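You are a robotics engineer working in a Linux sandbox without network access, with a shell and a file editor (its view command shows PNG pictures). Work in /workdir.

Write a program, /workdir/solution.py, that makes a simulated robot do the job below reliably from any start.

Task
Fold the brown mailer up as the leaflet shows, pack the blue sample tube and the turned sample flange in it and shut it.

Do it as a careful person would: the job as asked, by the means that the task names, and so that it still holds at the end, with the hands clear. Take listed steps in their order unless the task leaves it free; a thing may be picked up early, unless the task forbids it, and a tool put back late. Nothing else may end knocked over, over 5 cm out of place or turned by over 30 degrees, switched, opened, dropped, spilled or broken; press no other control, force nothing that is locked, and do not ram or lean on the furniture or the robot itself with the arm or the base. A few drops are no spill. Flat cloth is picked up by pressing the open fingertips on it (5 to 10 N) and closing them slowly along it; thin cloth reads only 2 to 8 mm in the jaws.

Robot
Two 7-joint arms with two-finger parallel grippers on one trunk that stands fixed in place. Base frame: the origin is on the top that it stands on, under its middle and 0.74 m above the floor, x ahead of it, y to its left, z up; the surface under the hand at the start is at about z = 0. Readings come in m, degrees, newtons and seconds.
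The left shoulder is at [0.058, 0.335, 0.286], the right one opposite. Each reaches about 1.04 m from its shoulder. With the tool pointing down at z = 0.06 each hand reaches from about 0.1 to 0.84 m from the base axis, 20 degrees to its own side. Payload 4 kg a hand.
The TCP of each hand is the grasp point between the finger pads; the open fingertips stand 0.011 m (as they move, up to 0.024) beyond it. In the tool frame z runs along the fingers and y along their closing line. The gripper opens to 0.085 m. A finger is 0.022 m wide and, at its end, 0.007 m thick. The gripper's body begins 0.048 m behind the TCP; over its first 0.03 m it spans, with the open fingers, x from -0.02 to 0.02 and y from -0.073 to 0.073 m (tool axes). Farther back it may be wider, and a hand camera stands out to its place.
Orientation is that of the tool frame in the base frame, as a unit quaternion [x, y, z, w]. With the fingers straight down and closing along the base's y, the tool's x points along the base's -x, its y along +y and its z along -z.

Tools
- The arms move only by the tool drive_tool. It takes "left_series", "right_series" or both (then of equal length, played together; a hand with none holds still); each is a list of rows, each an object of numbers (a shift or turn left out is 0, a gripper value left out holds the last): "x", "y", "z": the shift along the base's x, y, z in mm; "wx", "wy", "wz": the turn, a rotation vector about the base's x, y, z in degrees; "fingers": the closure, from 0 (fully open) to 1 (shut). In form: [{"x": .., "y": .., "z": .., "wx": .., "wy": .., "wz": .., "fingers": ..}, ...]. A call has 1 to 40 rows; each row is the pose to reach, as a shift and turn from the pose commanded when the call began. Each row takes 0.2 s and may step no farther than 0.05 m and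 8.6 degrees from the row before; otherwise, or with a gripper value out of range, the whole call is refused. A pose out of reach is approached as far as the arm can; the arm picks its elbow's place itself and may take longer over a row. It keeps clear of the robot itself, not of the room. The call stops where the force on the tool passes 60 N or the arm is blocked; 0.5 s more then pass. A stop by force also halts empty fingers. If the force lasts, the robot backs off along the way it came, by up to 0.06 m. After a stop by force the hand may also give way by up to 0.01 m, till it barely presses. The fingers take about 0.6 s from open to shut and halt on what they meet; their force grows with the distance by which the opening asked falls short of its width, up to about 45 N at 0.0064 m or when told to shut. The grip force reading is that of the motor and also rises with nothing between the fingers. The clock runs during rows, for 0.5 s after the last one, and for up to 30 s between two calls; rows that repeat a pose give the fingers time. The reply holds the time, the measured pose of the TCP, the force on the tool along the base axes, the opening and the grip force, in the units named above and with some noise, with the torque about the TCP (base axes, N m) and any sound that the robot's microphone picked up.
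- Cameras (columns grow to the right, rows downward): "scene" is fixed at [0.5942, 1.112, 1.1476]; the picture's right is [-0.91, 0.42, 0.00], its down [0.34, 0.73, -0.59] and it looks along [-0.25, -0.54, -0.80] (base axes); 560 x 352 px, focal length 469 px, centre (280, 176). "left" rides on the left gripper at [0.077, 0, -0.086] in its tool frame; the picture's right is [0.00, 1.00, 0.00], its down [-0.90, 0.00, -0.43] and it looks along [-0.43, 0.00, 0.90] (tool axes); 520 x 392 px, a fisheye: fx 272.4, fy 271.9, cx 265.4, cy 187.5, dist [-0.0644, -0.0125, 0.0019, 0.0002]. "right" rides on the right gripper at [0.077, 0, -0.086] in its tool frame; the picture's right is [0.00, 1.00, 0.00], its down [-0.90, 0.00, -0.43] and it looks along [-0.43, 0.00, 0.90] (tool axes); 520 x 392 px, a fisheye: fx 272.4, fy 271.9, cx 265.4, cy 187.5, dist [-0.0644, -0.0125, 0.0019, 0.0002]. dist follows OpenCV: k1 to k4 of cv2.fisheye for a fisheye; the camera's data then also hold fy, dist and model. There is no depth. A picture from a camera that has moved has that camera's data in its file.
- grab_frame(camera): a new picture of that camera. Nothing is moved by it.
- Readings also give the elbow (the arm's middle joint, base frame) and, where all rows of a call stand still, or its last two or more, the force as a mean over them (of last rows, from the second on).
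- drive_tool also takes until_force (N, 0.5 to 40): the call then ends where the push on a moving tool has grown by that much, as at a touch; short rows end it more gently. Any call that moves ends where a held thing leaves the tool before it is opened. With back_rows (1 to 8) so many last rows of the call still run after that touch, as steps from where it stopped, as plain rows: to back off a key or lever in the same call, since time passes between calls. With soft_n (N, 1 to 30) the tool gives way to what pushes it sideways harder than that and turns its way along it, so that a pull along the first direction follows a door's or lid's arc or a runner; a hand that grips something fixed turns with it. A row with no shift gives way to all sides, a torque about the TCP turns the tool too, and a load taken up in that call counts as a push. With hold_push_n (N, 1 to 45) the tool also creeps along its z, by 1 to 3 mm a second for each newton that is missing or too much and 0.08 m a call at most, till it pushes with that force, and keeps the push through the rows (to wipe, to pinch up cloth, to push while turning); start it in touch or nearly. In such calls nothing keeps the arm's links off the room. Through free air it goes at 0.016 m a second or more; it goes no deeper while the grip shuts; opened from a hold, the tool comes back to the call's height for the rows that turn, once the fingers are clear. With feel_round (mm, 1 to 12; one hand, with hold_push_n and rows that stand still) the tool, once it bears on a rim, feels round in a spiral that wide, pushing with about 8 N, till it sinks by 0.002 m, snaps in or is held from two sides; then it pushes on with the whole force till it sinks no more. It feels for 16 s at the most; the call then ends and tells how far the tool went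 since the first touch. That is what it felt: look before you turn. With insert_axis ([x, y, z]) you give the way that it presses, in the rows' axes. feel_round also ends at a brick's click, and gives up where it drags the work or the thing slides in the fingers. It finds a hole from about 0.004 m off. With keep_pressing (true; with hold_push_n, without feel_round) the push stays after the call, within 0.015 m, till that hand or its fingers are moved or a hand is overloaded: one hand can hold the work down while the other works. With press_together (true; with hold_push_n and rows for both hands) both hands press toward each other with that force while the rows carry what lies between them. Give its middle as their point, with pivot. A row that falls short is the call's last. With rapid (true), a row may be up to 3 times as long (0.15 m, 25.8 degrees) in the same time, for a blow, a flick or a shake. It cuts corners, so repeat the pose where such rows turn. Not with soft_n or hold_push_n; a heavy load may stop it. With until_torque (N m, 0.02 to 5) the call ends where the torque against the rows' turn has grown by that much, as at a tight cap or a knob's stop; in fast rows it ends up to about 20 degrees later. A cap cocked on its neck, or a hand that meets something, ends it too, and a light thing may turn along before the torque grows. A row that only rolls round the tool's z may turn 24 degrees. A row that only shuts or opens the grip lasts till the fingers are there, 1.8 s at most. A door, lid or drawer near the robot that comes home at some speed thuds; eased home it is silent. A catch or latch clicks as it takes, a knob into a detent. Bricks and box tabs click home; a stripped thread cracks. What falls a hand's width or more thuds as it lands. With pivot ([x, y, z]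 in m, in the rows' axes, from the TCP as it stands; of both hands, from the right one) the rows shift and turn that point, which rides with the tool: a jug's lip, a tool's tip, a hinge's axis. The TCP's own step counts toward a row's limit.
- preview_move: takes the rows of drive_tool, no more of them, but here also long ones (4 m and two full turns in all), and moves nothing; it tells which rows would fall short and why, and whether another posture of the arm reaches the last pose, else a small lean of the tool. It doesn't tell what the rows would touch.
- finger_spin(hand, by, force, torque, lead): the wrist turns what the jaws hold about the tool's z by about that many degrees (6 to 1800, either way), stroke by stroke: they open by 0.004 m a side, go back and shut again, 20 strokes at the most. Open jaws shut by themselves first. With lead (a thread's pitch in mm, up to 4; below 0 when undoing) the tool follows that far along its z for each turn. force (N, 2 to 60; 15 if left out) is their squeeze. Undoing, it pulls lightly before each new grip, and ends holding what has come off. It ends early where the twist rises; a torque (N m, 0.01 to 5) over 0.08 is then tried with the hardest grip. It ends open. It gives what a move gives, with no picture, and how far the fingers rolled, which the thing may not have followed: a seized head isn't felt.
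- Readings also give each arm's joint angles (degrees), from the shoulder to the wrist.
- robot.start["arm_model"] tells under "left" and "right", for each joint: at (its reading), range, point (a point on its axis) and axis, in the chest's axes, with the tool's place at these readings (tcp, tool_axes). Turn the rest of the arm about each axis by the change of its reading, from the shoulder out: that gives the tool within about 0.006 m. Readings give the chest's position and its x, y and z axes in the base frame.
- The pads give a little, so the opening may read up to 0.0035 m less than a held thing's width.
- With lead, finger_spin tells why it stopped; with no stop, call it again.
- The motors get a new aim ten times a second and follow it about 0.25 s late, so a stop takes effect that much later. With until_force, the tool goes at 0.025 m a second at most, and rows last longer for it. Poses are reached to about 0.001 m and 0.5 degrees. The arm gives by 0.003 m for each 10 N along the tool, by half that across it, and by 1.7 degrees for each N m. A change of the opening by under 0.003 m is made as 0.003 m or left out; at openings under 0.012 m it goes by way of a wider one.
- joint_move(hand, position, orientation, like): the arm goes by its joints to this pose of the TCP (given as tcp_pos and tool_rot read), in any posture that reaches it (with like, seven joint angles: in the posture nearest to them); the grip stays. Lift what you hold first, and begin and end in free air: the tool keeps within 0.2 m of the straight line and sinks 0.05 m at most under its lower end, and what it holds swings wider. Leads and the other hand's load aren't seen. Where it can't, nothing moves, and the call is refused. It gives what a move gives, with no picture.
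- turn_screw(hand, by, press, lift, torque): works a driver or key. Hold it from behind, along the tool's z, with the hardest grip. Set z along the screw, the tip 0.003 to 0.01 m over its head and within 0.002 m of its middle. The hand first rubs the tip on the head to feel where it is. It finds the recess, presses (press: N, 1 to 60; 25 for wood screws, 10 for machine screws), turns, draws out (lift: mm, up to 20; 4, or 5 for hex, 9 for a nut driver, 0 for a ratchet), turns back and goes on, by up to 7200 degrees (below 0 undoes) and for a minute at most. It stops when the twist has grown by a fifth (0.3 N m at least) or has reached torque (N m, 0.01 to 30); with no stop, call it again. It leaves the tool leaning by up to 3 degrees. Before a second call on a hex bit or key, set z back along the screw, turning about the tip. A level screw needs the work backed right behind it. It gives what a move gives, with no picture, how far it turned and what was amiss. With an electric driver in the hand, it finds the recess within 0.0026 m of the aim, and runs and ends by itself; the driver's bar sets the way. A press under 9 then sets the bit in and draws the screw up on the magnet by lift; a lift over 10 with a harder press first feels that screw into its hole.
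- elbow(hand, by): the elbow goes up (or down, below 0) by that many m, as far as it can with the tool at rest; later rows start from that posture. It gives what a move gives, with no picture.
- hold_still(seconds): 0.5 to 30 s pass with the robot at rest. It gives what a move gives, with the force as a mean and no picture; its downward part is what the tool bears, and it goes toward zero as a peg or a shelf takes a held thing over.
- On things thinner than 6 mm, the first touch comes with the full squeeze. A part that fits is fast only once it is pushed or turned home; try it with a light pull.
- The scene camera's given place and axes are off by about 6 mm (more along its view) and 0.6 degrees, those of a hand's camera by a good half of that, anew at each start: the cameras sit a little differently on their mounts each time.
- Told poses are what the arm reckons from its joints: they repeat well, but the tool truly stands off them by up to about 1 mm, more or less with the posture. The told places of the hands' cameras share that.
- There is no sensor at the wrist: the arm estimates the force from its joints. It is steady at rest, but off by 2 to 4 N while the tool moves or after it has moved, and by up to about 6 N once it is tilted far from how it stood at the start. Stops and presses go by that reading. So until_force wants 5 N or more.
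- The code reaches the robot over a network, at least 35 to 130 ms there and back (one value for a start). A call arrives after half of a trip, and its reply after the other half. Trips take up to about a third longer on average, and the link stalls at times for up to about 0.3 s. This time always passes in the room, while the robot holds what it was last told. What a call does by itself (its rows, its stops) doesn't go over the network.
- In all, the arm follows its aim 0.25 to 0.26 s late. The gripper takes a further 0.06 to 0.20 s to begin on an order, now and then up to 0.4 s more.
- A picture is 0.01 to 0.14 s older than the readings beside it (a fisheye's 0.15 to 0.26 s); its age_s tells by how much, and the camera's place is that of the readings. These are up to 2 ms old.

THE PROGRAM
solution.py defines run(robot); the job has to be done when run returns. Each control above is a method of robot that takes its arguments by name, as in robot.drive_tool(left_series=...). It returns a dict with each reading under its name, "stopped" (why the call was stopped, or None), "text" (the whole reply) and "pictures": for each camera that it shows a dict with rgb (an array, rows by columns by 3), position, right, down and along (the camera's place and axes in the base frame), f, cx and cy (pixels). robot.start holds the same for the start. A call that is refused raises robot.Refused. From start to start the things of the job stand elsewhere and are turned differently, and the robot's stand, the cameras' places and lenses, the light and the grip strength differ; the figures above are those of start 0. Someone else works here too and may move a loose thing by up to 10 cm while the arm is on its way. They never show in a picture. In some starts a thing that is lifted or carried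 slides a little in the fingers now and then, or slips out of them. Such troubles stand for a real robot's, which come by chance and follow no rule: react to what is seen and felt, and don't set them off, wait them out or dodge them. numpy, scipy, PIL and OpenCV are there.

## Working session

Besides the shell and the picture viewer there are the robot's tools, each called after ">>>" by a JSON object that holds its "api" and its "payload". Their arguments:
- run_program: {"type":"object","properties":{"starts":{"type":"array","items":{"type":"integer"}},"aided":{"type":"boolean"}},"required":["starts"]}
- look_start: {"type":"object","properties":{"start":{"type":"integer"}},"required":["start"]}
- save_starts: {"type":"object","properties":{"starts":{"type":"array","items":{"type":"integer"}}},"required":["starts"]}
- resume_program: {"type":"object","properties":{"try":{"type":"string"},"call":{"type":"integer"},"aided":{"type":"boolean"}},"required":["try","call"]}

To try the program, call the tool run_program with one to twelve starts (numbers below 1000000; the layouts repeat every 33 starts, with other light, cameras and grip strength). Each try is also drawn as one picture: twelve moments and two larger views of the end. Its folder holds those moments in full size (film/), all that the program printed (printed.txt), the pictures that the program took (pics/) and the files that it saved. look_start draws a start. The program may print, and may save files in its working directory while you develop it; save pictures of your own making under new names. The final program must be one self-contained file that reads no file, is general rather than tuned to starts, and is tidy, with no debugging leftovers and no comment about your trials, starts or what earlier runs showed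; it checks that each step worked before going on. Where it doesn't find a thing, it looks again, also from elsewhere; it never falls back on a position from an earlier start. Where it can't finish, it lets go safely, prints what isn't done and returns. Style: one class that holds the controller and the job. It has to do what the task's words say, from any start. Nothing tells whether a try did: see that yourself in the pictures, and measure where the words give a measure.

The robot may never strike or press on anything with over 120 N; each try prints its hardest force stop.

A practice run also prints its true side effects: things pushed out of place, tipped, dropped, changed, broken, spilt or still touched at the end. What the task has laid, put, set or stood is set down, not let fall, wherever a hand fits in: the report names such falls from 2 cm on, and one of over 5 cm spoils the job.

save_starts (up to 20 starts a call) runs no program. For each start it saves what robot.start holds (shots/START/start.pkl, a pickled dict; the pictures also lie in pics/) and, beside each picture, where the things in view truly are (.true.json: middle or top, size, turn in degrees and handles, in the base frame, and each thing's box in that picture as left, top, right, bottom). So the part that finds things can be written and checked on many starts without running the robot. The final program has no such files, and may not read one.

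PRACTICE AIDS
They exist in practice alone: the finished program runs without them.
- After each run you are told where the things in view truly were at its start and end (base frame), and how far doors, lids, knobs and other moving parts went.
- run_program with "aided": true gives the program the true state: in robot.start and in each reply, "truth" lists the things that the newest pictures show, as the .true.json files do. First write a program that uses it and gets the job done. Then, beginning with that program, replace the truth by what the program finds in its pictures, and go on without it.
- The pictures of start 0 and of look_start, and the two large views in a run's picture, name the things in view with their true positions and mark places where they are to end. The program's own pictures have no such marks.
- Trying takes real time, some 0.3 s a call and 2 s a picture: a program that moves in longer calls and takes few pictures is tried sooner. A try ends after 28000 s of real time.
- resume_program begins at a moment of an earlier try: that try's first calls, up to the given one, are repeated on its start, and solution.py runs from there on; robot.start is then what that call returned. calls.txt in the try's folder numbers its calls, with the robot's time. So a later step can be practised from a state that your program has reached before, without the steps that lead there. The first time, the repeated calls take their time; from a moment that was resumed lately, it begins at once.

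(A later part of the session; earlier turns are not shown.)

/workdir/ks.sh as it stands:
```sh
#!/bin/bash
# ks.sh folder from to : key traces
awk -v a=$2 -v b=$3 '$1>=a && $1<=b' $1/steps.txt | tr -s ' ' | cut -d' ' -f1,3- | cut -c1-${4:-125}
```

```bash
cd /workdir; cat src/e_plan.py
```

```text
    # ---- Where to do a fold

    def usable_holds(self, fold):
        """For each stroke of a fold: the holds that keep clear of it and of the card, with their slack.

        A hand that has to press hard does so best upright.
        """
        if id(fold) not in self.hold_lists:
            cloud = np.vstack([card_points(shape, 8) for shape in fold.shapes] + [UP[None]])
            card = cKDTree(cloud[cloud[:, 2] > 0.012])
            radii = hand_balls(0)[1]
            holders = np.array([key_balls(raised(hold, 0))[0] for hold in fold.holds])
            room = np.min([card.query(holders + height * UP)[0] - radii for height in (0, 0.03, 0.07)], 0)
            room = (room + np.minimum(room, 0) + 0.008)[:, 9 * (fold.holds[0].tip[2] > 2 * CARD):].min(-1)
            room = np.minimum(room, [0.02 - 0.0009 * fold.force * np.hypot(*hold.rot[:2, 2]) for hold in fold.holds])
            lists = []
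            for keys in fold.strokes:
                gaps = np.min([ball_gap(key_balls(key)[0], radii, holders, radii) for key in keys], 0) - 0.008
                lists.append([(hold, clear + 0.01) for hold, clear in zip(fold.holds, np.minimum(room, gaps)) if clear > 0.002])
            self.hold_lists[id(fold)] = (fold, lists)
        return self.hold_lists[id(fold)][1]

    def card_slack(self, poses, shapes):
        """Clearance of the mailer in some shapes, at many poses. Flat card passes under the trunk."""
        cloud = np.vstack([card_points(shape, 30, filled=False) for shape in shapes])
        cloud = cloud[np.unique(np.round(cloud / 0.025), axis=0, return_index=True)[1]]
        floor = np.array([[x, y, 0] for x in (-0.1, 0.1) for y in (-0.06, 0.06)])
        slack = self.table_margin(placed(poses, floor)).min(-1) - 0.01
        for part in np.array_split(np.flatnonzero(slack > -0.03), 1 + len(poses) // 3000):
            points = placed(poses[part], cloud)
            slack[part] = np.minimum(slack[part], self.room_distance(points).min(-1))
            if (cloud[:, 2] > 0.004).any():
                slack[part] = np.minimum(slack[part], self.trunk_distance(points[:, cloud[:, 2] > 0.004]).min(-1))
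        return slack

    @staticmethod
    def footprint(shapes, keys=()):
        """A search tree of the places, in the mailer's frame, where card or fingers come near the table."""
        cloud = np.vstack([card_points(shape, 15) for shape in shapes] + [key_balls(key)[0] for key in keys])
        return cKDTree(cloud[cloud[:, 2] < 0.045, :2])

    def item_slack(self, poses, footprint, items=None):
        """Clearance of a footprint from the things to pack, at many poses of the mailer."""
        slack = np.ones(len(poses))
        for name, pose in (self.items if items is None else items).items():
            half, radius = ITEM_SIZES[name]
            for point in placed(pose, np.outer([-half, 0, half], [1, 0, 0])):
                offset = np.einsum("ni,nij->nj", point - poses * [1, 1, 0], spin(poses[:, 2]))
                slack = np.minimum(slack, footprint.query(offset[:, :2])[0] - radius - 0.01)
        return slack

    def fold_slack(self, fold, poses, enough=0.03):
        """For each pose of the mailer: the best slack for a fold and the (hand, keys, hold) that give it."""
        base = self.card_slack(poses, fold.shapes)
        best, choice = np.zeros(len(poses)), np.full(len(poses), None)
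        for keys, holds in zip(fold.strokes, self.usable_holds(fold)):
            for worker in HANDS:
                live = np.flatnonzero(np.minimum(base, enough) > best + 0.002)
                slack, roll, trail = base[live], None, []
                for index, key in enumerate(keys):
                    if not len(live):
                        break
                    position, rot = tool_pose(poses[live], key)
                    angles, room, balls, radii = self.reach(worker, position, rot, key.gap)
                    if key.then == "touch":
                        room = np.minimum(room, self.table_margin(position) - 0.015)
                    if roll is not None:
                        room[np.abs(angles[:, 5] - roll) > np.pi] = -1
                    if index % 3 == 1 or key.then:
                        trail.append(balls[:, 8:].astype(np.float32))
                    keep = np.minimum(slack, room) > best[live]
                    live, slack, roll = live[keep], np.minimum(slack, room)[keep], angles[keep, 5]
                    trail = [part[keep] for part in trail]
                for hold, clear in holds:
                    todo = np.flatnonzero(np.minimum(np.minimum(slack, clear), enough) > best[live] + 0.002)
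                    if not len(todo):
                        continue
                    room = np.minimum(slack[todo], clear)
                    for key in (withdrawn(hold, 65) if hold.then == "grip" else raised(hold, 70), hold):
                        position, rot = tool_pose(poses[live[todo]], key)
                        _, more, balls, radii = self.reach(OTHER[worker], position, rot, key.gap)
                        stretch = np.linalg.norm((position - self.shoulder[OTHER[worker]])[:, :2], axis=1)
                        more = np.minimum(more, 0.3 * (0.98 - 0.00018 * fold.force ** 2 - stretch))  # a long arm is soft
                        keep = np.minimum(room, more) > best[live[todo]]
                        todo, room, balls = todo[keep], np.minimum(room, more)[keep], balls[keep].astype(np.float32)
                    radii[-LIMB_BALLS:] += 0.012
                    for part in trail:
                        room = np.minimum(room, ball_gap(part[todo], radii[8:], balls[:, 8:], radii[8:]) - 0.008)
                    for index, value in zip(live[todo], room):
                        if value > best[index]:
                            best[index], choice[index] = value, (worker, keys, hold)
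        return best, choice

    def handle_slack(self, hand, key, poses):
        return np.minimum(*(self.reach(hand, *tool_pose(poses, k), k.gap)[1] for k in (key, withdrawn(key, 65))))

    def cell(self, poses):
        """Indices of the grid poses nearest to some poses."""
        where = np.round(local(self.table, poses * [1, 1, 0])[..., :2] / GRID_STEP).astype(int)
        turn_index = np.round(poses[..., 2] / (2 * np.pi) * GRID[2]).astype(int)
        return np.ravel_multi_index((where[..., 0] + GRID[0] // 2, where[..., 1] + GRID[1] // 2, turn_index),
                                    GRID, mode=("clip", "clip", "wrap"))

    def chart(self, folds):
        """For a grid of mailer poses, find how much slack each fold has and where the mailer can be led."""
        cells = np.indices(GRID).reshape(3, -1).T
        self.grid = placed(self.table, (cells - np.array(GRID) // 2) * [GRID_STEP, GRID_STEP, 0])
        self.grid[:, 2] = cells[:, 2] * 2 * np.pi / GRID[2]
        edges = []
        for step in ((1, 0, 0), (0, 1, 0), (1, 1, 0), (1, -1, 0), (0, 0, 1)):
            target = np.ravel_multi_index((cells + step).T, GRID, mode=("clip", "clip", "wrap"))
            edges.append((np.arange(len(cells)), target, np.full(len(cells), 0.5 * np.linalg.norm(step))))
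        self.edges = [np.concatenate(part) for part in zip(*edges)]
        held = np.zeros(len(self.grid), bool)
        near = self.card_slack(self.grid, [FOLDED]) > 0
        for key in self.wall_grips((40, -40), 0)[::3]:
            for hand in HANDS:
                todo = np.flatnonzero(near & ~held)
                held[todo] = self.handle_slack(hand, key, self.grid[todo]) > 0.005
        near &= np.max([np.linalg.norm(self.grid[:, :2] - shoulder[:2], axis=1)
                        for shoulder in self.shoulder.values()], axis=0) < 0.95
        self.stages, self.push_ways = [], self.pushes()
        for fold in folds:
            slack, free = np.zeros(len(self.grid)), np.zeros(len(self.grid))
            slack[near] = self.fold_slack(fold, self.grid[near])[0]
            movable = held if self.stages else np.ones(len(self.grid), bool)
            free[movable] = self.card_slack(self.grid[movable], fold.shapes[:1])
            self.stages.append(Stage(slack, free, self.footprint(fold.shapes, fold.strokes[0]),
                                     self.footprint(fold.shapes[:1])))

    @staticmethod
    def risk(slack):
        """The cost, in seconds, of working with little slack."""
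        return np.where(slack > 0.003, 80 * np.clip(1 - slack / 0.028, 0, 1) ** 2, np.inf)

    def plan(self, first):
        """For each fold from the first on: the cost of the rest if it is done at a grid pose, the cost if
        the mailer may be moved before, and the next grid pose on that way."""
        count, rest, policies = len(self.grid), 0.0, []
        for stage in self.stages[:first - 1 if first else None:-1]:
            here = rest + self.risk(stage.slack)
            live = np.flatnonzero(np.isfinite(here))
            here[live] += np.where(self.item_slack(self.grid[live], stage.busy) < 0.02, self.item_cost, 0)
            toll = np.where(stage.free > 0.008, np.where(stage.free > 0.025, 1.0, 4.0), np.inf)
            toll += 15 * (stage is self.stages[0])  # the flat blank has no handle and can only be pushed
            live = np.flatnonzero(np.isfinite(toll))
            toll[live] += np.where(self.item_slack(self.grid[live], stage.covered) < 0.012, self.item_cost / 10, 0)
            start, end, weight = self.edges
            weight = np.r_[weight * (toll[start] + toll[end]) / 2, here + 1]
            start, end = np.r_[start, np.full(count, count)], np.r_[end, np.arange(count)]
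            usable = np.isfinite(weight) & (start != end)
            graph = sparse.csr_matrix((weight[usable], (start[usable], end[usable])), (count + 1, count + 1))
            moved, onward = dijkstra(graph, False, count, return_predecessors=True)
            policies.insert(0, Policy(here, moved[:count] + REGRIP, onward[:count]))
            rest = np.minimum(here, moved[:count] + REGRIP)
        return policies

    def lead_way(self, stage, policy, shape, start):
        """Mailer poses, close together, that lead from a pose to where a fold is best done."""
        nearby = np.unique(self.cell(start + np.mgrid[-2:3, -2:3, -2:3].reshape(3, -1).T * [0.025, 0.025, 0.15]))
        offsets = self.grid[nearby] - start
        offsets[:, 2] = 0.25 * wrap(offsets[:, 2])
        cost = policy.moved[nearby] + 150 * np.linalg.norm(offsets, axis=1)
        if not np.isfinite(cost.min()):
            raise Failed("there is no way to lead the mailer to where the next fold can be done")
        cells = [nearby[cost.argmin()]]
        while policy.onward[cells[-1]] < len(self.grid):
            cells.append(policy.onward[cells[-1]])
        corners = np.vstack([start, self.grid[cells]])

        def slack(poses):
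            return np.minimum(self.card_slack(poses, [shape]), self.item_slack(poses, stage.covered))

        room, way, index = slack(corners), [start[None]], 0
        while index < len(corners) - 1:
            for goal in range(len(corners) - 1, index, -1):
                poses = between(way[-1][-1], corners[goal])
                if goal == index + 1 or (np.isfinite(policy.moved[self.cell(poses[3:])]).all() and
                                         slack(poses).min() >= min(room[index:goal + 1].min(), 0.02) - 0.002):
                    break
            way.append(poses[1:])
            index = goal
        return np.vstack(way)

    # ---- Moving the mailer

    def lead(self, way):
        """Slide the mailer along a way by its front wall, changing grips where needed."""
        while len(way) > 1:
            options = []
            for order, key in enumerate(self.wall_grips((40, -40), 0)):
                for hand in HANDS:
                    roll = self.joints(hand, *tool_pose(way, key))[0][:, 5]
                    slack = self.handle_slack(hand, key, way)
                    good = np.cumprod((slack > 0) & (np.abs(np.diff(roll, prepend=roll[0])) < 1)).sum()
                    if good > 1:
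                        options.append((good + 100 * min(slack[:good].min(), 0.02) - 0.02 * order, good, hand, key))
            if not options:
                raise Failed("no hand can lead the mailer on")
            _, good, hand, key = max(options, key=lambda option: option[0])
            self.approach(hand, [withdrawn(key, 65), key], way[:good])
            self.take_hold(hand, key)
            goals = tool_pose(way[np.r_[2:good:2, good - 1]], key._replace(gap=0))
            if not self.drive({hand: [(position, rot, 0, 0.03) for position, rot in zip(*goals)]}):
                raise Failed("the mailer is stuck")
            self.pose, way = way[good - 1], way[good - 1:]
            self.let_go(key)

    @staticmethod
    def pushes():
        """Ways to move the flat blank, as (keys, direction, steps of the blank, steps of the hand).

        Pushed square at an edge, it slides in the way that costs the least friction work. Rubbed on
        top, it follows the fingertips half way, since they grip it no better than the table does.
        """
        edges = [((x, -121.5), 90, 76, (-20, 0, 20) if x == 0 else (0,)) for x in (-50, 0, 50)]
        edges.append(((0, 293), -90, 76, (-20, 0, 20)))
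        for side in (1, -1):
            inward = 90 + 90 * side
            edges += [((side * 235, 0), inward, 52, (-15, 15)), ((side * 145, 190), inward, 22, (0,)),
                      ((side * 154.5, -84), inward, 20, (0,)), ((side * 204, -54), 90 + 2.3 * side, 40, (0,)),
                      ((side * 204, 54), -90 - 2.3 * side, 40, (0,)), ((side * 154.5, 84), inward, 20, (0,)),
                      ((side * 86.5, 258), inward, 8, (0,)), ((side * 122, 218.8), -90 - 19.6 * side, 22, (0,)),
                      ((side * 142, -110.2), 90 + 29.8 * side, 8, (0,))]
        support, pushes = card_points({}, 15)[:, :2], []
        for point, inward, gap, offsets in edges:
            normal, along = heading(inward), heading(inward + 90)
            keys = [Key((*(point - 11 * normal), 0), attitude(camera * normal), gap) for camera in (1, -1)]
            for offset in offsets:
                contact = (point + offset * along) / 1000
                swing = (support - contact) @ [[0, 1], [-1, 0]]
                drift, rate = optimize.fmin(
                    lambda twist: np.linalg.norm(normal + twist[0] * along + twist[1] * swing, axis=1).sum(),
                    (0.1, 0.5), disp=False)
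                step = 0.02 * np.r_[normal + drift * along - rate * contact @ [[0, 1], [-1, 0]], rate]
                step[:2] = spin(step[2] / 2)[:2, :2] @ step[:2]
                steps = [np.zeros(3)]
                for _ in range(11):
                    steps.append(composed(steps[-1], step))
                pushes.append((keys, normal, np.array(steps), np.array(steps)))
        for middle, length in (((0, 0), 6), ((0, 190), 6), ((150, 0), 4), ((-150, 0), 4)):
            for direction in range(0, 360, 45):
                steps = np.outer(0.018 * np.arange(length), [*heading(direction), 0])
                keys = [Key((*(middle - 500 * steps[-1, :2]), CARD), attitude(heading(camera), lean * heading(camera)))
                        for lean in (0, 20) for camera in range(0, 360, 90)]
                pushes.append((keys, None, steps, 2 * steps))
        return pushes

    def possible_pushes(self, starts):
        """Every push that a hand can make from some poses, as (start's index, cost, whether a thing to
        pack is in its way, push)."""
        found = {}
        for number, (keys, inward, steps, hand_steps) in enumerate(self.push_ways):
            ways, tracks = composed(starts[:, None], steps), composed(starts[:, None], hand_steps)
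            card = self.card_slack(ways.reshape(-1, 3), [{}]).reshape(len(starts), -1)
            items = self.item_slack(ways.reshape(-1, 3), self.stages[0].covered).reshape(len(starts), -1)
            for key, hand in ((key, hand) for key in keys for hand in HANDS):
                position, rot = tool_pose(tracks, key)
                if self.joints(hand, position[:, 0], rot[:, 0])[1].max() < 0.015:
                    continue
                angles, slack, balls, radii = self.reach(hand, position, rot, key.gap)
                slack = np.minimum(slack, self.table_margin(position) - 0.04)
                slack[:, 0] -= 0.012
                good = ((slack > 0.003) & (card >= np.minimum(card[:, :1] - 0.001, 0.025))
                        & (np.abs(angles[..., 5] - angles[:, :1, 5]) < 2.5))
                blocked = np.maximum.accumulate((items < np.minimum(items[:, :1] - 0.001, 0.025))
                                                | ((self.item_distance(balls) - radii).min(-1) < 0.025), axis=1)
                cost = REGRIP + np.arange(len(steps)) + 300 * np.maximum(0.025 - np.minimum.accumulate(slack, axis=1), 0)
                for row, step in np.argwhere(np.cumprod(good, axis=1)[:, 1:]) + [0, 1]:
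                    if cost[row, step] < found.get((number, row, step), (0, np.inf))[1]:
                        found[number, row, step] = (row, cost[row, step], blocked[row, step], Push(
                            hand, key, inward, ways[row, :step + 1], tracks[row, :step + 1]))
        return list(found.values())

    def push_plan(self, fold, policy):
        """A good series of pushes toward a pose for the first fold that leaves room for error."""
        waiting, seen, best = [(0.0, 0.0, False, self.pose, [])], set(), (np.inf, [])
        for rounds in range(30):
            beam = []
            waiting.sort(key=lambda state: -state[0])
            while waiting and len(beam) < 24:
                state = waiting.pop()
                place = tuple(np.round(state[3] / [0.025, 0.025, 0.15]))
                if place not in seen and state[0] + 0.4 * state[1] + 10 < best[0]:
                    seen.add(place)
                    beam.append(state)
            if not beam or (best[1] and rounds > len(best[1]) + 1):
                break
            moves = self.possible_pushes(np.array([state[3] for state in beam]))
            states = [(beam[row][1] + cost + self.item_cost * (blocked and not beam[row][2]), blocked or beam[row][2],
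                       push.way[-1], beam[row][4] + [push]) for row, cost, blocked, push in moves]
            if not states:
                continue
            costs, ends = np.array([state[0] for state in states]), np.array([state[2] for state in states])
            error = np.array([0.014 + 0.0012 * len(move[3].way) for move in moves])[:, None, None]
            around = self.cell(ends[:, None] + np.r_[np.zeros((1, 3)), np.eye(3), -np.eye(3)] * error * [1, 1, 4])
            moved = policy.moved[around[:, 0]]
            done = costs + np.minimum(policy.here[around], moved[:, None] + 120).mean(1)
            tried = np.argsort(done)[:40]
            done = done[tried] + self.risk(self.fold_slack(fold, ends[tried])[0]) / 2
            if done.min() < best[0]:
                best = (done.min(), states[tried[done.argmin()]][3])
            waiting += [(0.6 * state[0] + rest, *state) for state, rest in zip(states, moved) if np.isfinite(rest)]
        return best[1]

    def push(self, hand, key, inward, way, track):
        """Move the flat blank along a way, with the fingertips on the table at its edge or on top of it."""
        start = key if inward is None else key._replace(tip=key.tip - np.r_[14 * inward, 0])
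        self.approach(hand, [raised(start, 50), key], track)
        self.glance(hand)
        if inward is None:
            self.bear_on(hand, key, 14)
        else:
            self.stroke(hand, [start._replace(pace=10, then="touch")])
        height = self.aim[hand][0][2] + 0.0005 * (inward is not None)
        goals = [(np.r_[position[:2], height], rot, key.gap, 0.02) for position, rot in zip(*tool_pose(track, key))]
        if not self.drive({hand: goals}):
            raise Failed("the blank is stuck")
        self.pose = track[-1]
        self.stroke(hand, [raised(start, 3), raised(start, 60)._replace(pace=40)])
        self.pose = way[-1]

    def sweeps(self, index, policies, pose):
        """Where the mailer will probably be if a fold is done at a pose, as (poses, footprint) for all that follows."""
        swept = [(pose[None], self.stages[index].busy)]
        for stage, policy in zip(self.stages[index + 1:], policies[1:]):
            cells = [self.cell(pose)]
            if policy.moved[cells[0]] < policy.here[cells[0]]:
                while policy.onward[cells[-1]] < len(self.grid):
                    cells.append(policy.onward[cells[-1]])
                swept.append((self.grid[cells], stage.covered))
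                pose = self.grid[cells[-1]]
            swept.append((pose[None], stage.busy))
        return swept

    def after_failures(self, poses, slack):
        """The slack at some poses, cut down near those at which the present fold has failed twice."""
        for pose in self.shunned[1:]:
            near = (np.linalg.norm(poses[:, :2] - pose[:2], axis=1) < 0.05) & (np.abs(wrap(poses[:, 2] - pose[2])) < 0.25)
            slack = np.where(near, np.minimum(slack, 0.0035), slack)
        return slack

    def ready(self, fold, stage, policies, patience):
        """The (hand, keys, hold) for a fold if the mailer is best left where it is for it."""
        slack, (choice,) = self.fold_slack(fold, self.pose[None])
        slack, = self.after_failures(self.pose[None], slack)
        cell = self.cell(self.pose)
        rest = min(policies[1].here[cell], policies[1].moved[cell], 1e4) if policies[1:] else 0.0
        if self.item_slack(self.pose[None], stage.busy)[0] < 0.008:
            rest += self.item_cost
        return choice if self.risk(slack) + rest < policies[0].moved[cell] + patience else None

    def bring(self, index, fold):
        """Move the mailer till a fold can be done; returns the working hand, its keys and the hold."""
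        stage, flat, pushes, self.item_cost = self.stages[index], index == 0, [], ITEM_COST
        if not flat:
            live = stage.slack > 0
            stage.slack[live] = np.maximum(self.fold_slack(fold, self.grid[live])[0], 1e-6)
        stage.slack[:] = self.after_failures(self.grid, stage.slack)
        for attempt in range(28):
            policies = self.plan(index)
            patience = np.inf if self.shape["lid"] > HALF_SHUT else 30 + 8 * attempt if flat else 20 * attempt
            choice = self.ready(fold, stage, policies, patience)
            if choice:
                swept = [(self.pose[None], stage.busy)]
            elif flat:
                pushes = self.push_plan(fold, policies[0])
                if not pushes:
                    break
                swept = [(push.way, self.footprint([{}], [push.key])) for push in pushes]
            else:
                swept = [(self.lead_way(stage, policies[0], fold.shapes[0], self.pose), stage.covered)]
            blocking = [name for name in self.items if self.blocks(name, *swept[0])]
            if blocking:
                if not self.attempt(self.put_aside, blocking[0], swept + self.sweeps(index, policies, swept[-1][0][-1])):
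                    self.item_cost *= 2
            elif choice:
                return choice
            else:
                self.attempt(*((self.push, *pushes[0]) if flat else (self.lead, swept[0][0])))
                self.locate()
        raise Failed(f"the mailer cannot be brought to where its {fold.name} can be folded")

    def blocks(self, name, poses, footprint):
        """Whether a thing to pack lies in the way of a footprint that goes through some poses."""
        slack = self.item_slack(poses, footprint, {name: self.items[name]})
        return slack.min() < 0.008 and (len(slack) == 1 or slack.min() < slack[0] - 0.001)
```

```bash
cd /workdir; cat src/c_fold.py
```

```text
    # ---- The folds

    @staticmethod
    def against(point, normal, rot, length=0.0):
        """Where the shut fingertips stand when they just touch a plane through a point from the normal's side."""
        depth = 11 * abs(normal @ rot[:, 0]) + 8 * abs(normal @ rot[:, 1]) + length * max(normal @ rot[:, 2], 0)
        return point + normal * depth

    @staticmethod
    def beside(point, outward, rot):
        """Where the shut fingertips stand when their end touches a point from a side."""
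        return point + rot[:, :2] @ ([11, 8] * np.clip(4 * np.asarray(outward) @ rot[:, :2], -1, 1))

    def over_bend(self, sign, x, rot):
        """Keys that push the front (-1) or back (+1) wall over by its outer face, and let it come back."""
        keys = []
        for angle, then in ((90, None), (115, None), (135, None), (158 + 2 * sign, "dwell"), (110, None)):
            cos, sin = heading(angle)
            along, normal = np.array([0, sign * cos, sin]), np.array([0, sign * sin, -cos])
            touch = np.array([x, sign * 59, CARD / 2]) + 48 * along + CARD / 2 * normal
            keys.append(Key(self.beside(touch, (0, sign, 0), rot), rot, 0, 3 if angle > 120 else 10, then))
        return keys

    def rub(self, outward, camera, give, way):
        """Keys that set the shut fingertips down outside an edge and then lead their inner side along
        a way of (point, lean, pace)."""
        outward = np.array([*outward, 0.0])
        rots = [attitude(camera, lean * outward[:2]) for _, lean, _ in way]
        keys = [Key(self.beside(np.array(point, float), outward, rot), rot, 0, pace)
                for (point, _, pace), rot in zip(way, rots)]
        down = keys[0]._replace(tip=keys[0].tip + 20 * outward, pace=10, then="touch")
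        return [withdrawn(down, 30), down, keys[0]._replace(then="feel", give=give * outward)] + keys[1:]

    def raise_flap(self, x, crease, edge, camera, angle):
        """Keys that get a fingertip under a flap that reaches from one y to another and stands at an angle."""
        sign, length = np.sign(edge), abs(edge - crease)
        if angle > 20:
            rot = attitude(camera, (0, 15 * sign))
            return [Key((x, edge + sign * y, z), rot, 0, 10) for y, z in ((35, 70), (22, 8), (-20, 12))]
        return self.rub((0, sign), camera, 10, [
            ((x, crease + sign * (length * heading(angle)[0] - press), length * heading(angle)[1]), lean, 4) for
            angle, lean, press in ((0, 0, 10), (10, 0, 10), (20, 0, 10), (30, 4, 9), (40, 10, 8), (48, 15, 6))])

    def front_fold(self, shape):
        """Rub the front wall's edge up with a fingertip, then bend the wall past upright till it sets."""
        strokes = []
        for camera in ((0, -1), (1, 0), (-1, 0), (0, 1)):
            for x in (30, -30):
                keys = self.raise_flap(x, -59, -121.5, camera, shape["front"])
                rot = keys[-1].rot
                strokes.append(keys + self.over_bend(-1, x, rot) + [Key((x, -100, 50), rot), Key((x, -110, 90), rot)])
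        return Fold("front wall", strokes, [shape] + [{**shape, "front": a} for a in (50, 90, 120, 145)]
                    + [{**shape, "front": 88, "front ear+": -20, "front ear-": -20}],
                    self.holds([(0, 15), (-25, 15), (25, 15), (0, 35)], 44), 36, {"front": 68}, (0, -8))

    def handle_fold(self, shape):
        """Lift the tuck flap a little, as a handle for the back wall, while the other hand holds the lid down."""
        strokes = []
        for camera in ((0, 1), (1, 0), (-1, 0), (0, -1)):
            keys = self.raise_flap(0, 236.4, 292.5, camera, shape["tuck"])
            rot = keys[-1].rot
            touch = self.on_card({"tuck": 64}, "tuck", 0, 280)[0]
            keys.append(Key(self.beside(touch, (0, 1, 0), rot), rot, 0, 4, "dwell"))
            strokes.append(keys + [Key((0, 305, 36), rot, 0, 10), Key((0, 315, 70), rot)])
        holds = [hold._replace(tip=np.add(hold.tip, (0, 176, 0))) for hold in self.holds([(0, -10), (0, 10)], 44)]
        return Fold("handle", strokes, [shape] + [{**shape, "tuck": angle} for angle in (64, 32)], holds, 36,
                    {"tuck": 16}, (0, 8))

    def back_fold(self, shape):
        """Pinch the tuck flap and pull lid and back wall up by it, taut, so that the wall's crease is
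        the one that gives. Then bend the wall past upright from behind till it sets."""
        strokes, slope = [], shape["back"] + shape["lid"] + shape["tuck"]
        hinge = np.array([0, 59, CARD / 2])
        root = self.on_card(shape, "tuck", 0, 236.4)[0]
        start = np.degrees(np.arctan2(*(root - hinge)[:0:-1]))
        for camera in (1, -1):
            rot = attitude((camera, 0), (0, np.clip(90 - slope, -10, 28)))
            grip = Key(root - 32 * rot[:, 2], rot, 30, 8, "grip")
            wide = grip._replace(tip=grip.tip - camera * np.clip(50 - slope, 0, 24) / 2 * rot[:, 1], gap=76, then=None)
            keys = [withdrawn(wide, 50), wide, grip]
            for angle, pull, lean in ((10, -1, 28), (20, -1, 28), (30, 0, 28), (45, 0, 28), (60, 0, 28), (75, -1, 28),
                                      (92, -1, 22), (110, -2, 14)):
                rot = attitude((camera, 0), (0, lean))
                if angle > min(start, 100):
                    keys.append(Key(hinge + (177.4 + pull) * np.r_[0, heading(angle)] - 32 * rot[:, 2], rot, 0, 10))
            keys[-1] = keys[-1]._replace(then="dwell")
            keys.append(keys[-1]._replace(gap=40, then=None))
            keys.append(withdrawn(keys[-1], 45))
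            rot = attitude((0, 1), (0, 30))
            keys += [Key((0, y, z), rot, 0, pace) for y, z, pace in (
                (175, 252, 25), (265, 195, 25), (265, 110, 25), (205, 25, 20), (140, 20, 12), (100, 31, 10), (86, 40, 10))]
            strokes.append(keys + self.over_bend(1, 0, rot) + [Key((0, 110, 50), rot), Key((0, 170, 60), rot)])
        return Fold("back wall", strokes, [shape] + [
            {**shape, "back": back, "lid": lid, "tuck": tuck, "back ear+": ear, "back ear-": ear}
            for back, lid, tuck, ear in ((0, 0, 60, 0), (45, 0, 17, 0), (105, 0, -30, -10), (82, -23, 5, -18))],
                    [Key((x, -25, CARD), attitude((0, -1), (lean, -18)), 44) for lean in (0, 20, -20) for x in (0, 35, -35)],
                    28, {"back": 75})

    def ear_fold(self, shape, side, sign):
        """Swing an ear of the front (-1) or back (+1) wall round, past square, till it sets."""
        wall = "back" if sign > 0 else "front"
        name = f"{wall} ear{'+' if side > 0 else '-'}"
        cos, sin = heading(shape[wall] if sign > 0 else 88)
        along, inward = np.array([0, sign * cos, sin]), np.array([0, -sign * sin, cos])
        outward = np.array([side, 0.0, 0.0])
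        root = np.array([side * 100, sign * 59, CARD / 2])

        def key(angle, radius=40, off=0.0, pace=8):
            late = np.clip((angle - 20) / 70, 0, 1)
            rot = attitude((side, 0), (side * (34 - 20 * late), -10) if sign > 0 else (side * 10, 12 * late - 12))
            cos, sin = heading(angle)
            normal = sin * outward - cos * inward
            touch = (root + (20 + 8 * late) * along + radius * (cos * outward + sin * inward)
                     + (CARD / 2 + off) * normal)
            return Key(self.against(touch, normal, rot, 22), rot, 0, pace)

        start = min(shape[name], 0) - 10
        keys = [key(start, 85, 12, 20), key(start, 51, 15, 20)]
        keys.insert(0, keys[0]._replace(tip=keys[0].tip + 50 * UP))
        keys += [key(10, 52), key(35, 49), key(60, 44), key(90), key(120), key(146)._replace(then="dwell"),
                 key(110), key(66, 42)]
        keys.append(keys[-1]._replace(tip=keys[-1].tip + 60 * UP + 15 * outward, pace=20))
        return Fold(name, [keys], [{**shape, name: a} for a in (shape[name], 90, 140, 80)],
                    self.holds([(-side * 35, -5), (-side * 55, -5)], 45) if sign > 0 else
                    self.wall_grips((-side * 30, -side * 55)), 10 + 10 * sign, {name: 62})

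    @staticmethod
    def straddle(side, inner, outer, pace=4, then=None):
        """The key that puts the ends of the two pads at two places (x, z) across a side wall."""
        (x, z), (across, rise) = np.add(inner, outer) / 2, np.subtract(outer, inner)
        lean = np.degrees(np.arctan2(-rise, across))
        return Key((side * x, -2, z), attitude((0, -1), (side * lean, 0)), np.hypot(across, rise), pace, then)

    def side_fold(self, shape, side, holds):
        """Rub a side wall's edge up, pinch it and raise the wall till it sets."""
        mark = "+" if side > 0 else "-"

        def bent(outer, top, inner):
            return {**shape, "outer" + mark: outer, "top" + mark: top, "inner" + mark: inner}

        def pinch(stage, gap=0, then=None):
            touch, normal = self.on_card(stage, "inner" + mark, side * 205, -2)
            lean = np.degrees(np.arctan2(-normal[2], side * normal[0]))
            return Key(touch - CARD / 2 * normal, attitude((0, -1), (side * lean, 0)), gap, 10, then)

        height = self.on_card(shape, "inner" + mark, side * 233, -2)[0][2]
        keys = self.rub((side, 0), (0, -1), 5, [((side * x, -2, z), lean, pace) for x, z, lean, pace in (
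            (230, 0, 0, 4), (229, 12, 0, 5), (224, 30, 4, 6), (213, 46, 10, 6), (203, 52, 10, 6), (225, 75, 20, 15))])
        grip = pinch(bent(0, 10, 42) if height < 45 else shape, 58, "grip")
        keys = keys * int(height < 18) + ([grip._replace(tip=grip.tip + [side * 32, 0, rise], pace=20, then=None)
                                        for rise in (45, 0)] if height < 45 else [withdrawn(grip, 50)])
        keys += [grip] + [pinch(bent(20, 10, 32)), pinch(bent(45, 10, 24))] * int(height < 70)
        keys += [pinch(bent(80, 7, 10), 0, "dwell"), pinch(bent(60, 10, 20)), pinch(bent(50, 10, 20), 30)]
        keys.append(withdrawn(keys[-1], 45))
        return Fold("side wall" + mark, [keys], [shape] + [bent(*angles) for angles in (
            (45, 10, 24), (90, 20, 20), (45, 12, 14))], holds, 26, {"outer" + mark: 30}, (4 * side, 0))

    def lock_fold(self, shape, side, holds=None):
        """Press the strip on top of a side wall flat till it sets, roll the inner wall over the ears,
        pinch its foot to the outer wall and press its tabs home."""
        mark = "+" if side > 0 else "-"
        keys = []
        for x, z, lean, pace, then in (
                (235, 125, 25, 25, None), (230, 32, 30, 25, None), (176, 30, 30, 15, None), (150, 40, 28, 8, None),
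                (128, 52, 22, 8, None), (111, 60, 14, 6, None), (104, 74, 8, 3, None), (96, 72, 4, 3, None),
                (84, 70, 0, 3, None), (82, 62, 0, 3, None), (84, 58, 0, 3, "press"), (88, 74, 0, 4, None),
                (120, 92, 10, 10, None), (175, 100, 20, 15, None)):
            rot = attitude((0, -1), (side * lean, 0))
            keys.append(Key(self.beside(np.array([side * x, -2, z]), (side, 0, 0), rot), rot, 0, pace, then))
        keys += [self.straddle(side, *key) for key in (
            ((175, 135), (222, 112), 20), ((170, 84), (217, 60), 20), ((115, 86), (162, 58), 10), ((87, 82), (136, 54), 8),
            ((68, 74), (118, 46), 6), ((60, 62), (109, 42), 5), ((63, 50), (108, 38)), ((68, 38), (108, 32)),
            ((73, 24), (108, 22)), ((79, 16), (107, 16)), ((87, 18), (106, 18), 3),
            ((96.5, 22), (103.5, 22), 2), ((96.5, 3), (103.5, 3), 2),
            *(((100 - half, z), (100 + half, z), 2, "again") for squeeze in (2, 0)
              for half, z in ((7.5, 9), (7.5, 22), (squeeze, 22), (squeeze, 3))),
            ((60, 12), (140, 12), 20), ((60, 90), (140, 90), 20), ((100, 85), (100, 85), 20),
            ((100, 70), (100, 70), 8), ((100, 56), (100, 56), 3, "press"), ((100, 70), (100, 70), 5),
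            ((100, 120), (100, 120), 25))]
        shapes = [shape, *({**shape, "outer" + mark: outer, "top" + mark: top, "inner" + mark: inner}
                           for outer, top, inner in ((90, 20, 20), (90, 75, 20), (50, 40, 55))), {**shape, **LOCKED[side]}]
        return Fold("inner wall" + mark, [keys], shapes, holds or self.ear_grips(shape, -side), 0,
                    {"outer" + mark: 82}, tabs=2)

    @staticmethod
    def ear_grips(shape, side):
        """Ways to pinch a back ear, tip the back wall till the ear meets the floor and ease it back to just
        short of upright, where neither wall nor ears are in the way of the side wall's top."""
        def key(back, lean, camera, gap):
            cos, sin = heading(back)
            return Key(np.array([side * 102, 59 + 22 * cos - 20 * sin, 22 * sin + 20 * cos + CARD / 2]),
                       attitude((0, camera), (0, lean + 82 - back)), gap, 15, "grip")
        return [key(shape["back"], lean, camera, 40)._replace(
            give=[key(back, lean, camera, 0)._replace(pace=3, then="bear") for back in (96, 90.5)])
            for camera in (-1, 1) for lean in (0, -12, 12, -25)]

    @staticmethod
    def wall_grips(places, press=5):
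        """Ways to pinch the standing front wall, upright ones first, and press it down by some mm."""
        grips = [Key((x, -60, 34), attitude((camera, 0), (lean, -2)), 44, 15, "grip")
                 for lean in (0, 15, -15, 28, -28) for x in places for camera in (1, -1)]
        return [key._replace(give=[Key(key.tip - press * UP, key.rot, 0, 4)]) if press else key for key in grips]

    @staticmethod
    def on_card(shape, name, x, y):
        """Where a point on the underside of the flat blank is in a shape, and the normal there."""
        rot, shift = panel_frames(shape)[name]
        return rot @ [x, y, 0] + shift, -rot[:, 2]

    def wing_fold(self, shape, side):
        """Swing a wing of the lid round from behind, past square, while the other hand pinches the lid."""
        name = "wing" + ("+" if side > 0 else "-")
        keys = []
        for angle, lean, off, pace, then in (
                (0, (34, 24), 16, 15, None), (0, (34, 24), 0, 8, None), (25, (34, 18), 0, 8, None),
                (55, (34, 12), 0, 8, None), (85, (30, 6), 0, 8, None), (115, (26, 0), 0, 8, None),
                (148, (22, 0), 0, 8, "dwell"), (115, (26, 0), 0, 10, None), (75, (30, 6), 12, 12, None)):
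            rot = attitude((side, 0), (side * lean[0], lean[1]))
            touch, normal = self.on_card({**shape, name: angle}, name, side * 130, 185)
            keys.append(Key(self.beside(touch + off * normal, normal, rot), rot, 0, pace, then))
        keys = [withdrawn(keys[0], 60)] + keys + [withdrawn(keys[-1], 60)]
        grips = []
        for x in (0, -30):
            touch, normal = self.on_card(shape, "lid", side * x, 226)
            grips += [Key(touch - CARD / 2 * normal, attitude((camera, 0), (lean, self.slope(normal))), 70, 15, "grip")
                      for lean in (0, -side * 12) for camera in (-side, side)]
        return Fold(name, [keys], [{**shape, name: angle} for angle in (0, 60, 148, 86)], grips, 0, {name: 72})

    @staticmethod
    def slope(normal):
        """How far a panel with some normal leans back."""
        return -np.degrees(np.arctan2(normal[2], normal[1]))

    def tuck_fold(self, shape):
        """Pinch the tuck flap and bend it forward while the lid goes back, till both creases set."""
        strokes = []
        shapes = [{**shape, "lid": lid, "tuck": tuck} for lid, tuck in (
            (shape["lid"], shape["tuck"]), (-36, 40), (-48, 62), (-58, 84), (-66, 104), (-52, 80), (-38, 58))]
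        for x, camera in ((0, 1), (0, -1), (45, 1), (-45, -1)):
            keys = []
            for stage, then in zip(shapes, ("grip", None, None, None, "dwell", None, None)):
                touch, normal = self.on_card(stage, "tuck", x, 266)
                rot = attitude((camera, 0), (0, self.slope(normal)))
                keys.append(Key(touch - CARD / 2 * normal, rot, 60 * (then == "grip"), 10, then))
            keys.append(keys[-1]._replace(gap=40, pace=15))
            strokes.append([withdrawn(keys[0], 60)] + keys + [withdrawn(keys[-1], 60)])
        return Fold("tuck flap", strokes, shapes, self.wall_grips((65, -65)), 0, {"tuck": 42})

    def reopening(self, shape):
        """Push a half shut lid open again by the edge of its tuck flap, till its crease sets."""
        strokes, start = [], min(shape["lid"], 62)
        for camera in range(0, 360, 90):
            keys = []
            for lid, off, then in ((start + 10, 25, None), (start + 10, 0, None), (start, 0, None), (35, 0, None),
                                   (20, 0, None), (5, 0, None), (-10, 0, "dwell"), (15, 0, None), (30, 10, None)):
                lean = np.clip(lid - 15, -5, 15)
                rot, ahead = attitude(heading(camera), (0, -lean)), -np.r_[0, heading(lean)]
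                touch = self.on_card({**shape, "lid": lid, "tuck": 58}, "tuck", 0, 293)[0] + 24 * rot[:, 2] + off * ahead
                keys.append(Key(self.against(touch, ahead, rot), rot, 0, 8, then))
            strokes.append([raised(keys[0], 90)] + keys + [raised(keys[-1], 70)])
        return Fold("open lid", strokes, [shape] + [{**shape, "lid": lid} for lid in (-10, 20)], self.rim_holds(), 20, {})

    def lid_fold(self, shape):
        """Swing the lid over with one finger, turn the tuck flap in with the other and press the lid home."""
        strokes, start = [], min(shape["lid"], -15)
        way = ((start, 32, 12), (start, 32, 0), (-15, 32, 0), (5, 32, 0), (25, 28, 0), (42, 18, 0), (53, 6, 0))
        for camera in (1, -1):
            def key(rear, front, pace=8, then=None):
                """The key that puts the ends of the two pads at two places."""
                _, across, drop = rear - front
                return Key((rear + front) / 2, attitude((camera, 0), (0, -np.degrees(np.arctan2(drop, across)))),
                           np.hypot(across, drop), pace, then)

            def on_lid(lid, off=0, y=208):
                touch, normal = self.on_card({**shape, "lid": lid}, "lid", 0, y)
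                return touch + off * normal

            def ahead(rear, lean, gap):
                return rear + gap * np.array([0, -heading(lean)[0], heading(lean)[1]])

            keys = [key(on_lid(lid, off), ahead(on_lid(lid, off), lean, 82), 10) for lid, lean, off in way]
            keys += [key(on_lid(lid, 0, y), self.on_card({**shape, "lid": lid, "tuck": tuck}, "tuck", 0, 236.4 + radius)[0], 5)
                     for lid, y, tuck, radius in ((53, 206, 62, 36), (53, 203, 90, 35), (53, 200, 114, 34), (55, 200, 126, 33),
                                                  (63, 200, 124, 32), (71, 200, 116, 30))]
            keys += [key(on_lid(lid), ahead(on_lid(lid), lean, gap), pace, then) for lid, lean, gap, pace, then in (
                (73, -15, 62, 8, None), (82, -5, 62, 5, None), (94, -5, 62, 3, "dwell"), (80, -5, 62, 3, None))]
            strokes.append([withdrawn(keys[0], 70)] + keys + [withdrawn(keys[-1], 70)])
        shapes = [{**shape, "lid": lid, "tuck": tuck} for lid, tuck in ((shape["lid"], 58), (0, 58), (30, 58), (56, 58))]
        return Fold("lid", strokes, shapes + [FOLDED], self.rim_holds(), 20, {"lid": 84, "tuck": 80})

    @staticmethod
    def rim_holds():
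        """Ways to press both fingertips on top of a side wall, leaning out of the way of the lid."""
        return [Key((side * 103, -8, 66 - 11 * heading(lean)[1]), attitude((side * camera, 0), (side * lean, 0)), 50)
                for lean in (20, 30) for camera in (1, -1) for side in (1, -1)]

    @staticmethod
    def holds(places, gap):
        """Ways to press both fingertips on the mailer's floor, upright ones first."""
        return [Key((x, y, CARD), attitude(heading(camera), lean * heading(camera)), gap)
                for lean in (0, 15, -15, 28, -28) for x, y in places for camera in range(0, 360, 30)
                if abs(y) + (gap / 2 + 7) * abs(heading(camera)[0]) + 11 * abs(heading(camera)[1]) < 52]
```

```bash
cd /workdir; bash ks.sh runs/075_start118 430 480 150; bash lg.sh runs/075_start118 436 450 220; cat src/i_fit.py
```

```text
430 at -3,1,0 o-=44 t-=10 i-=11 | err 1,1,-1 sh0.93 v87-90
430 INNER WALL- left [ 0.337 0.284 -2.628] slack 0.030 k -242,-2,122 hold 102,47,29 0,-100,-4 0,4,-100
436 k1[102,47,29] 103,46,29 op40/0 F 0,-1,1 H-1 [0.337 0.285 -150.0 o-=44 o+=0
438 k2[102,40,16] 101,38,22 op3/32 F 3,3,10 H-1 [0.338 0.282 -151.0 b=92 be+=89
439 k3[102,41,17] 101,40,23 op3/31 F 0,1,7 H-1 b=88 be+=90
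439 TROUBLE no free way for the left hand None
473 at 97,-94,60 | err -97,96,-61 b=81/71 sh0.26 v92-104
473 FAILED the mailer cannot be made out [0.206 0.318 0.002 -91.0 t0] f=87 b=71 lid=-26 fe-=85 fe+=84 be-=85 be+=84 o-=42 t-=10 i-=11 o+=0 t+=-0 i+=-0
436 t811.5 [right, 1] r tip 103,46,29 z0,4,-100 F0,-1,1 op40.5 ff0 q69,50,0,78,2,53,49 [0.337 0.285 0.002 -150.0 t0]
437 t813.4 [right, 4] r tip 101,47,28 z0,4,-100 F0,-1,0 op3.1 ff32 q69,50,0,78,2,53,49 [0.336 0.283 0.002 -151.0 t0]
438 t815.6 [right, 8] r tip 101,38,22 z0,43,-90 F3,3,10 op3.1 ff32 q81,66,8,49,10,84,40 [0.338 0.282 0.002 -151.0 t0]
439 t816.7 [right, 2] r tip 101,40,23 z0,36,-93 F0,1,7 op3.1 ff31 q79,62,7,56,9,78,41 [0.338 0.282 0.002 -151.0 t0]
440 t818.1 [left, 4] l tip -122,-126,188 z-15,53,-84 F0,0,-1 op85.3 ff0 q-32,15,23,124,-47,58,-151 [0.338 0.282 0.002 -151.0 t0]
441 t819.8 [right, 1] r tip 101,39,24 z0,36,-93 F-1,0,-2 op27.9 ff0 q79,62,7,56,9,78,41 [0.338 0.281 0.002 -151.0 t0]
442 t824.2 [right, 8] r tip 101,-4,129 z0,35,-94 F-1,1,-2 op27.9 ff0 q94,68,63,39,-38,102,61 [0.338 0.281 0.002 -151.0 t0]
443 t829.3 [right, 21] r tip 68,99,227 z-19,-49,-85 F-1,-1,0 op85.3 ff0 q95,45,81,100,-78,81,-32 [0.338 0.281 0.002 -151.0 t0]
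444 t830.5 [right, 3] r tip 62,129,236 z-28,-49,-82 F1,-2,0 op85.3 ff0 q96,43,85,106,-80,78,-44 [0.338 0.281 0.002 -151.0 t0]
445 joint_move t832.3 [] [0.338 0.281 0.002 -151.0 t0]
446 joint_move t834.1 [] [0.338 0.281 0.002 -151.0 t0]
447 joint_move t835.7 [] [0.338 0.281 0.002 -151.0 t0]
448 joint_move t837.5 [] [0.338 0.281 0.002 -151.0 t0]
449 t838.4 [right, 1] r tip 62,130,242 z-28,-50,-82 F1,-1,-1 op85.3 ff0 q44,20,0,104,-42,37,-70 [0.338 0.281 0.002 -151.0 t0]
    # ---- Measuring the mailer

    @staticmethod
    def rims(pose, shape):
        """World points round all panels, on the card's two faces."""
        frames = panel_frames(shape)
        return placed(pose, np.concatenate(
            [RIMS[name] @ frames[name][0].T + frames[name][1] for name in PANELS], axis=1) / 1000)

    @staticmethod
    def cover(view, pixels, scale=1):
        """The part of a picture that panels cover whose rims lie at some pixels."""
        mask = np.zeros(np.multiply(view["seen"].shape, scale), np.uint8)
        corners = np.round(((pixels + 0.5) * scale - 0.5) * 16).astype(np.int32)
        for rim in np.split(corners, RIM_ENDS[:-1], axis=1):
            for face in (*rim, rim.sum(0) // 2):
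                cv2.fillPoly(mask, [face], 1, shift=4)
        return mask

    def contour(self, view, rims, reach):
        """Match the outline of the model with the edge of the card in a view, within some pixels.

        Returns the (face, index) of the rim points, their normals, where along those the edge is, and
        how many points were tried.
        """
        pixels = project(view, rims)
        middle = pixels.mean(0)
        normals = unit((middle[RIM_NEXT] - middle[RIM_LAST]) @ [[0, 1], [-1, 0]] + 1e-9)
        mask = self.cover(view, pixels, 3)
        found = []
        for normal in (normals, -normals):
            face = ((pixels[1] - pixels[0]) * normal).sum(-1) > 0
            outer = pixels[face.astype(int), np.arange(len(face))]
            line = outer[:, None] + np.array([-1.0, 0.8, 2.0, 3.5])[:, None] * normal[:, None]
            good = (((sampled(mask, line * 3 + 1) > 0) == [True, False, False, False]).all(-1)
                    & (sampled(view["seen"], line) > 0.9).all(-1) & RIM_SMOOTH)
            found.append((face[good].astype(int), np.flatnonzero(good), normal[good], outer[good]))
        face, index, normal, outer = map(np.concatenate, zip(*found))
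        steps = np.arange(-reach - 3, reach + 3.1, 0.5)
        line = outer[:, None] + steps[:, None] * normal[:, None]
        card = sampled(view["card"], line)
        change = np.linalg.norm([np.gradient(sampled(layer, line), axis=1) for layer in view["colour"]], axis=0)
        fits = np.minimum(card[:, :-12], -card[:, 12:]) > 0.2
        peak = (fits * change[:, 6:-6] * np.exp(-(steps[6:-6] / reach) ** 2)).argmax(-1) + 6
        rows, window = np.arange(len(peak))[:, None], peak[:, None] + np.arange(-3, 4)
        offset = (change[rows, window] ** 2 * steps[window]).sum(-1) / ((change[rows, window] ** 2).sum(-1) + 1e-9)
        good = fits.any(-1)
        return (face[good], index[good]), normal[good], ((outer * normal).sum(-1) + offset)[good], len(good)

    def likeness(self, views, pose, shape):
        """How many pixels of card the model covers in some views, less those of other things."""
        rims = self.rims(pose, shape)
        return sum(float((view["mailer"] * self.cover(view, project(view, rims))).sum()) for view in views)

    def align(self, views, pose, shape, creases=()):
        """Shift the model and bend some creases, in ever smaller steps, as long as it covers the card better."""
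        best = self.likeness(views, pose, shape)
        for size in (12, 6, 3):
            for _ in range(8):
                before = best
                for step in (size, -size):
                    for shift, bent in [(axis, None) for axis in np.diag([0.001, 0.001, 0.005])] + [(np.zeros(3), name) for name in creases]:
                        trial = composed(pose, step * shift), {**shape, **({bent: shape[bent] + 2 * step} if bent else {})}
                        score = self.likeness(views, *trial)
                        if score > best + 12 * size:
                            best, (pose, shape) = score, trial
                if best == before:
                    break
        return pose, shape, best

    def scan(self, views, pose, shape, name, angles):
        """The shape with a crease at that one of some angles which covers the card clearly better, if any does."""
        return max([shape] + [{**shape, name: angle} for angle in angles],
                   key=lambda trial: self.likeness(views, pose, trial) + 800 * (trial is shape))

    def fit(self, views, pose, shape, spreads):
        """Fit the mailer's pose and crease angles, each within its spread, to its outline in some views.

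        The mounts of the cameras are fitted along, and each view may be off by a pixel or so of its own.
        """
        start = np.concatenate([pose * 1000, [shape[name] for name in spreads], *self.mounts.values(), np.zeros(2 * len(views))])
        cuts = np.cumsum([3, len(spreads), len(self.mount_spread)])
        prior = linalg.block_diag(np.diag(np.r_[50, 50, 200, list(spreads.values())] ** -2.0),
                                  np.linalg.inv(self.mount_spread), np.eye(2 * len(views)) / 0.6 ** 2)

        def unpack(values):
            place, angles, mounts, shifts = np.split(values, cuts)
            return (place / 1000, {**shape, **dict(zip(spreads, angles))},
                    dict(zip(self.mounts, mounts.reshape(3, -1))), shifts.reshape(-1, 2))

        def misses(values):
            *state, mounts, shifts = unpack(values)
            rims = self.rims(*state)
            return np.concatenate([
                ((project(self.remounted(view, mounts), rims[index]) + shift) * normal).sum(-1) + mounts[view["camera"]][6] - edge
                for view, shift, (index, normal, edge, _) in zip(views, shifts, matches)])

        values = start.copy()
        for reach in (14, 10, 7, 5, 4, 3, 3):
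            *state, mounts, _ = unpack(values)
            matches = [self.contour(self.remounted(view, mounts), self.rims(*state), reach) for view in views]
            miss = misses(values)
            slopes = np.column_stack([(misses(values + 0.1 * step) - miss) / 0.1 for step in np.eye(len(values))])
            step = np.zeros(len(values))
            for _ in range(4):
                weight = 0.5 / (1 + ((miss + slopes @ step) / (0.25 * reach)) ** 2)
                spread = np.linalg.inv(slopes.T * weight @ slopes + prior)
                step = spread @ (prior @ (start - values) - slopes.T @ (weight * miss))
            values += step
        pose, shape, mounts, _ = unpack(values)
        share = (np.abs(misses(values)) < 1.5).sum() / (1 + sum(match[3] for match in matches))
        if share > 0.85:
            self.mounts, self.mount_spread = mounts, spread[cuts[1]:cuts[2], cuts[1]:cuts[2]]
        doubt = np.sqrt(np.diag(spread))
        return Fit(pose, shape, share, np.linalg.norm(doubt[:3] * [1, 1, 0.15]), dict(zip(spreads, doubt[3:])))
```

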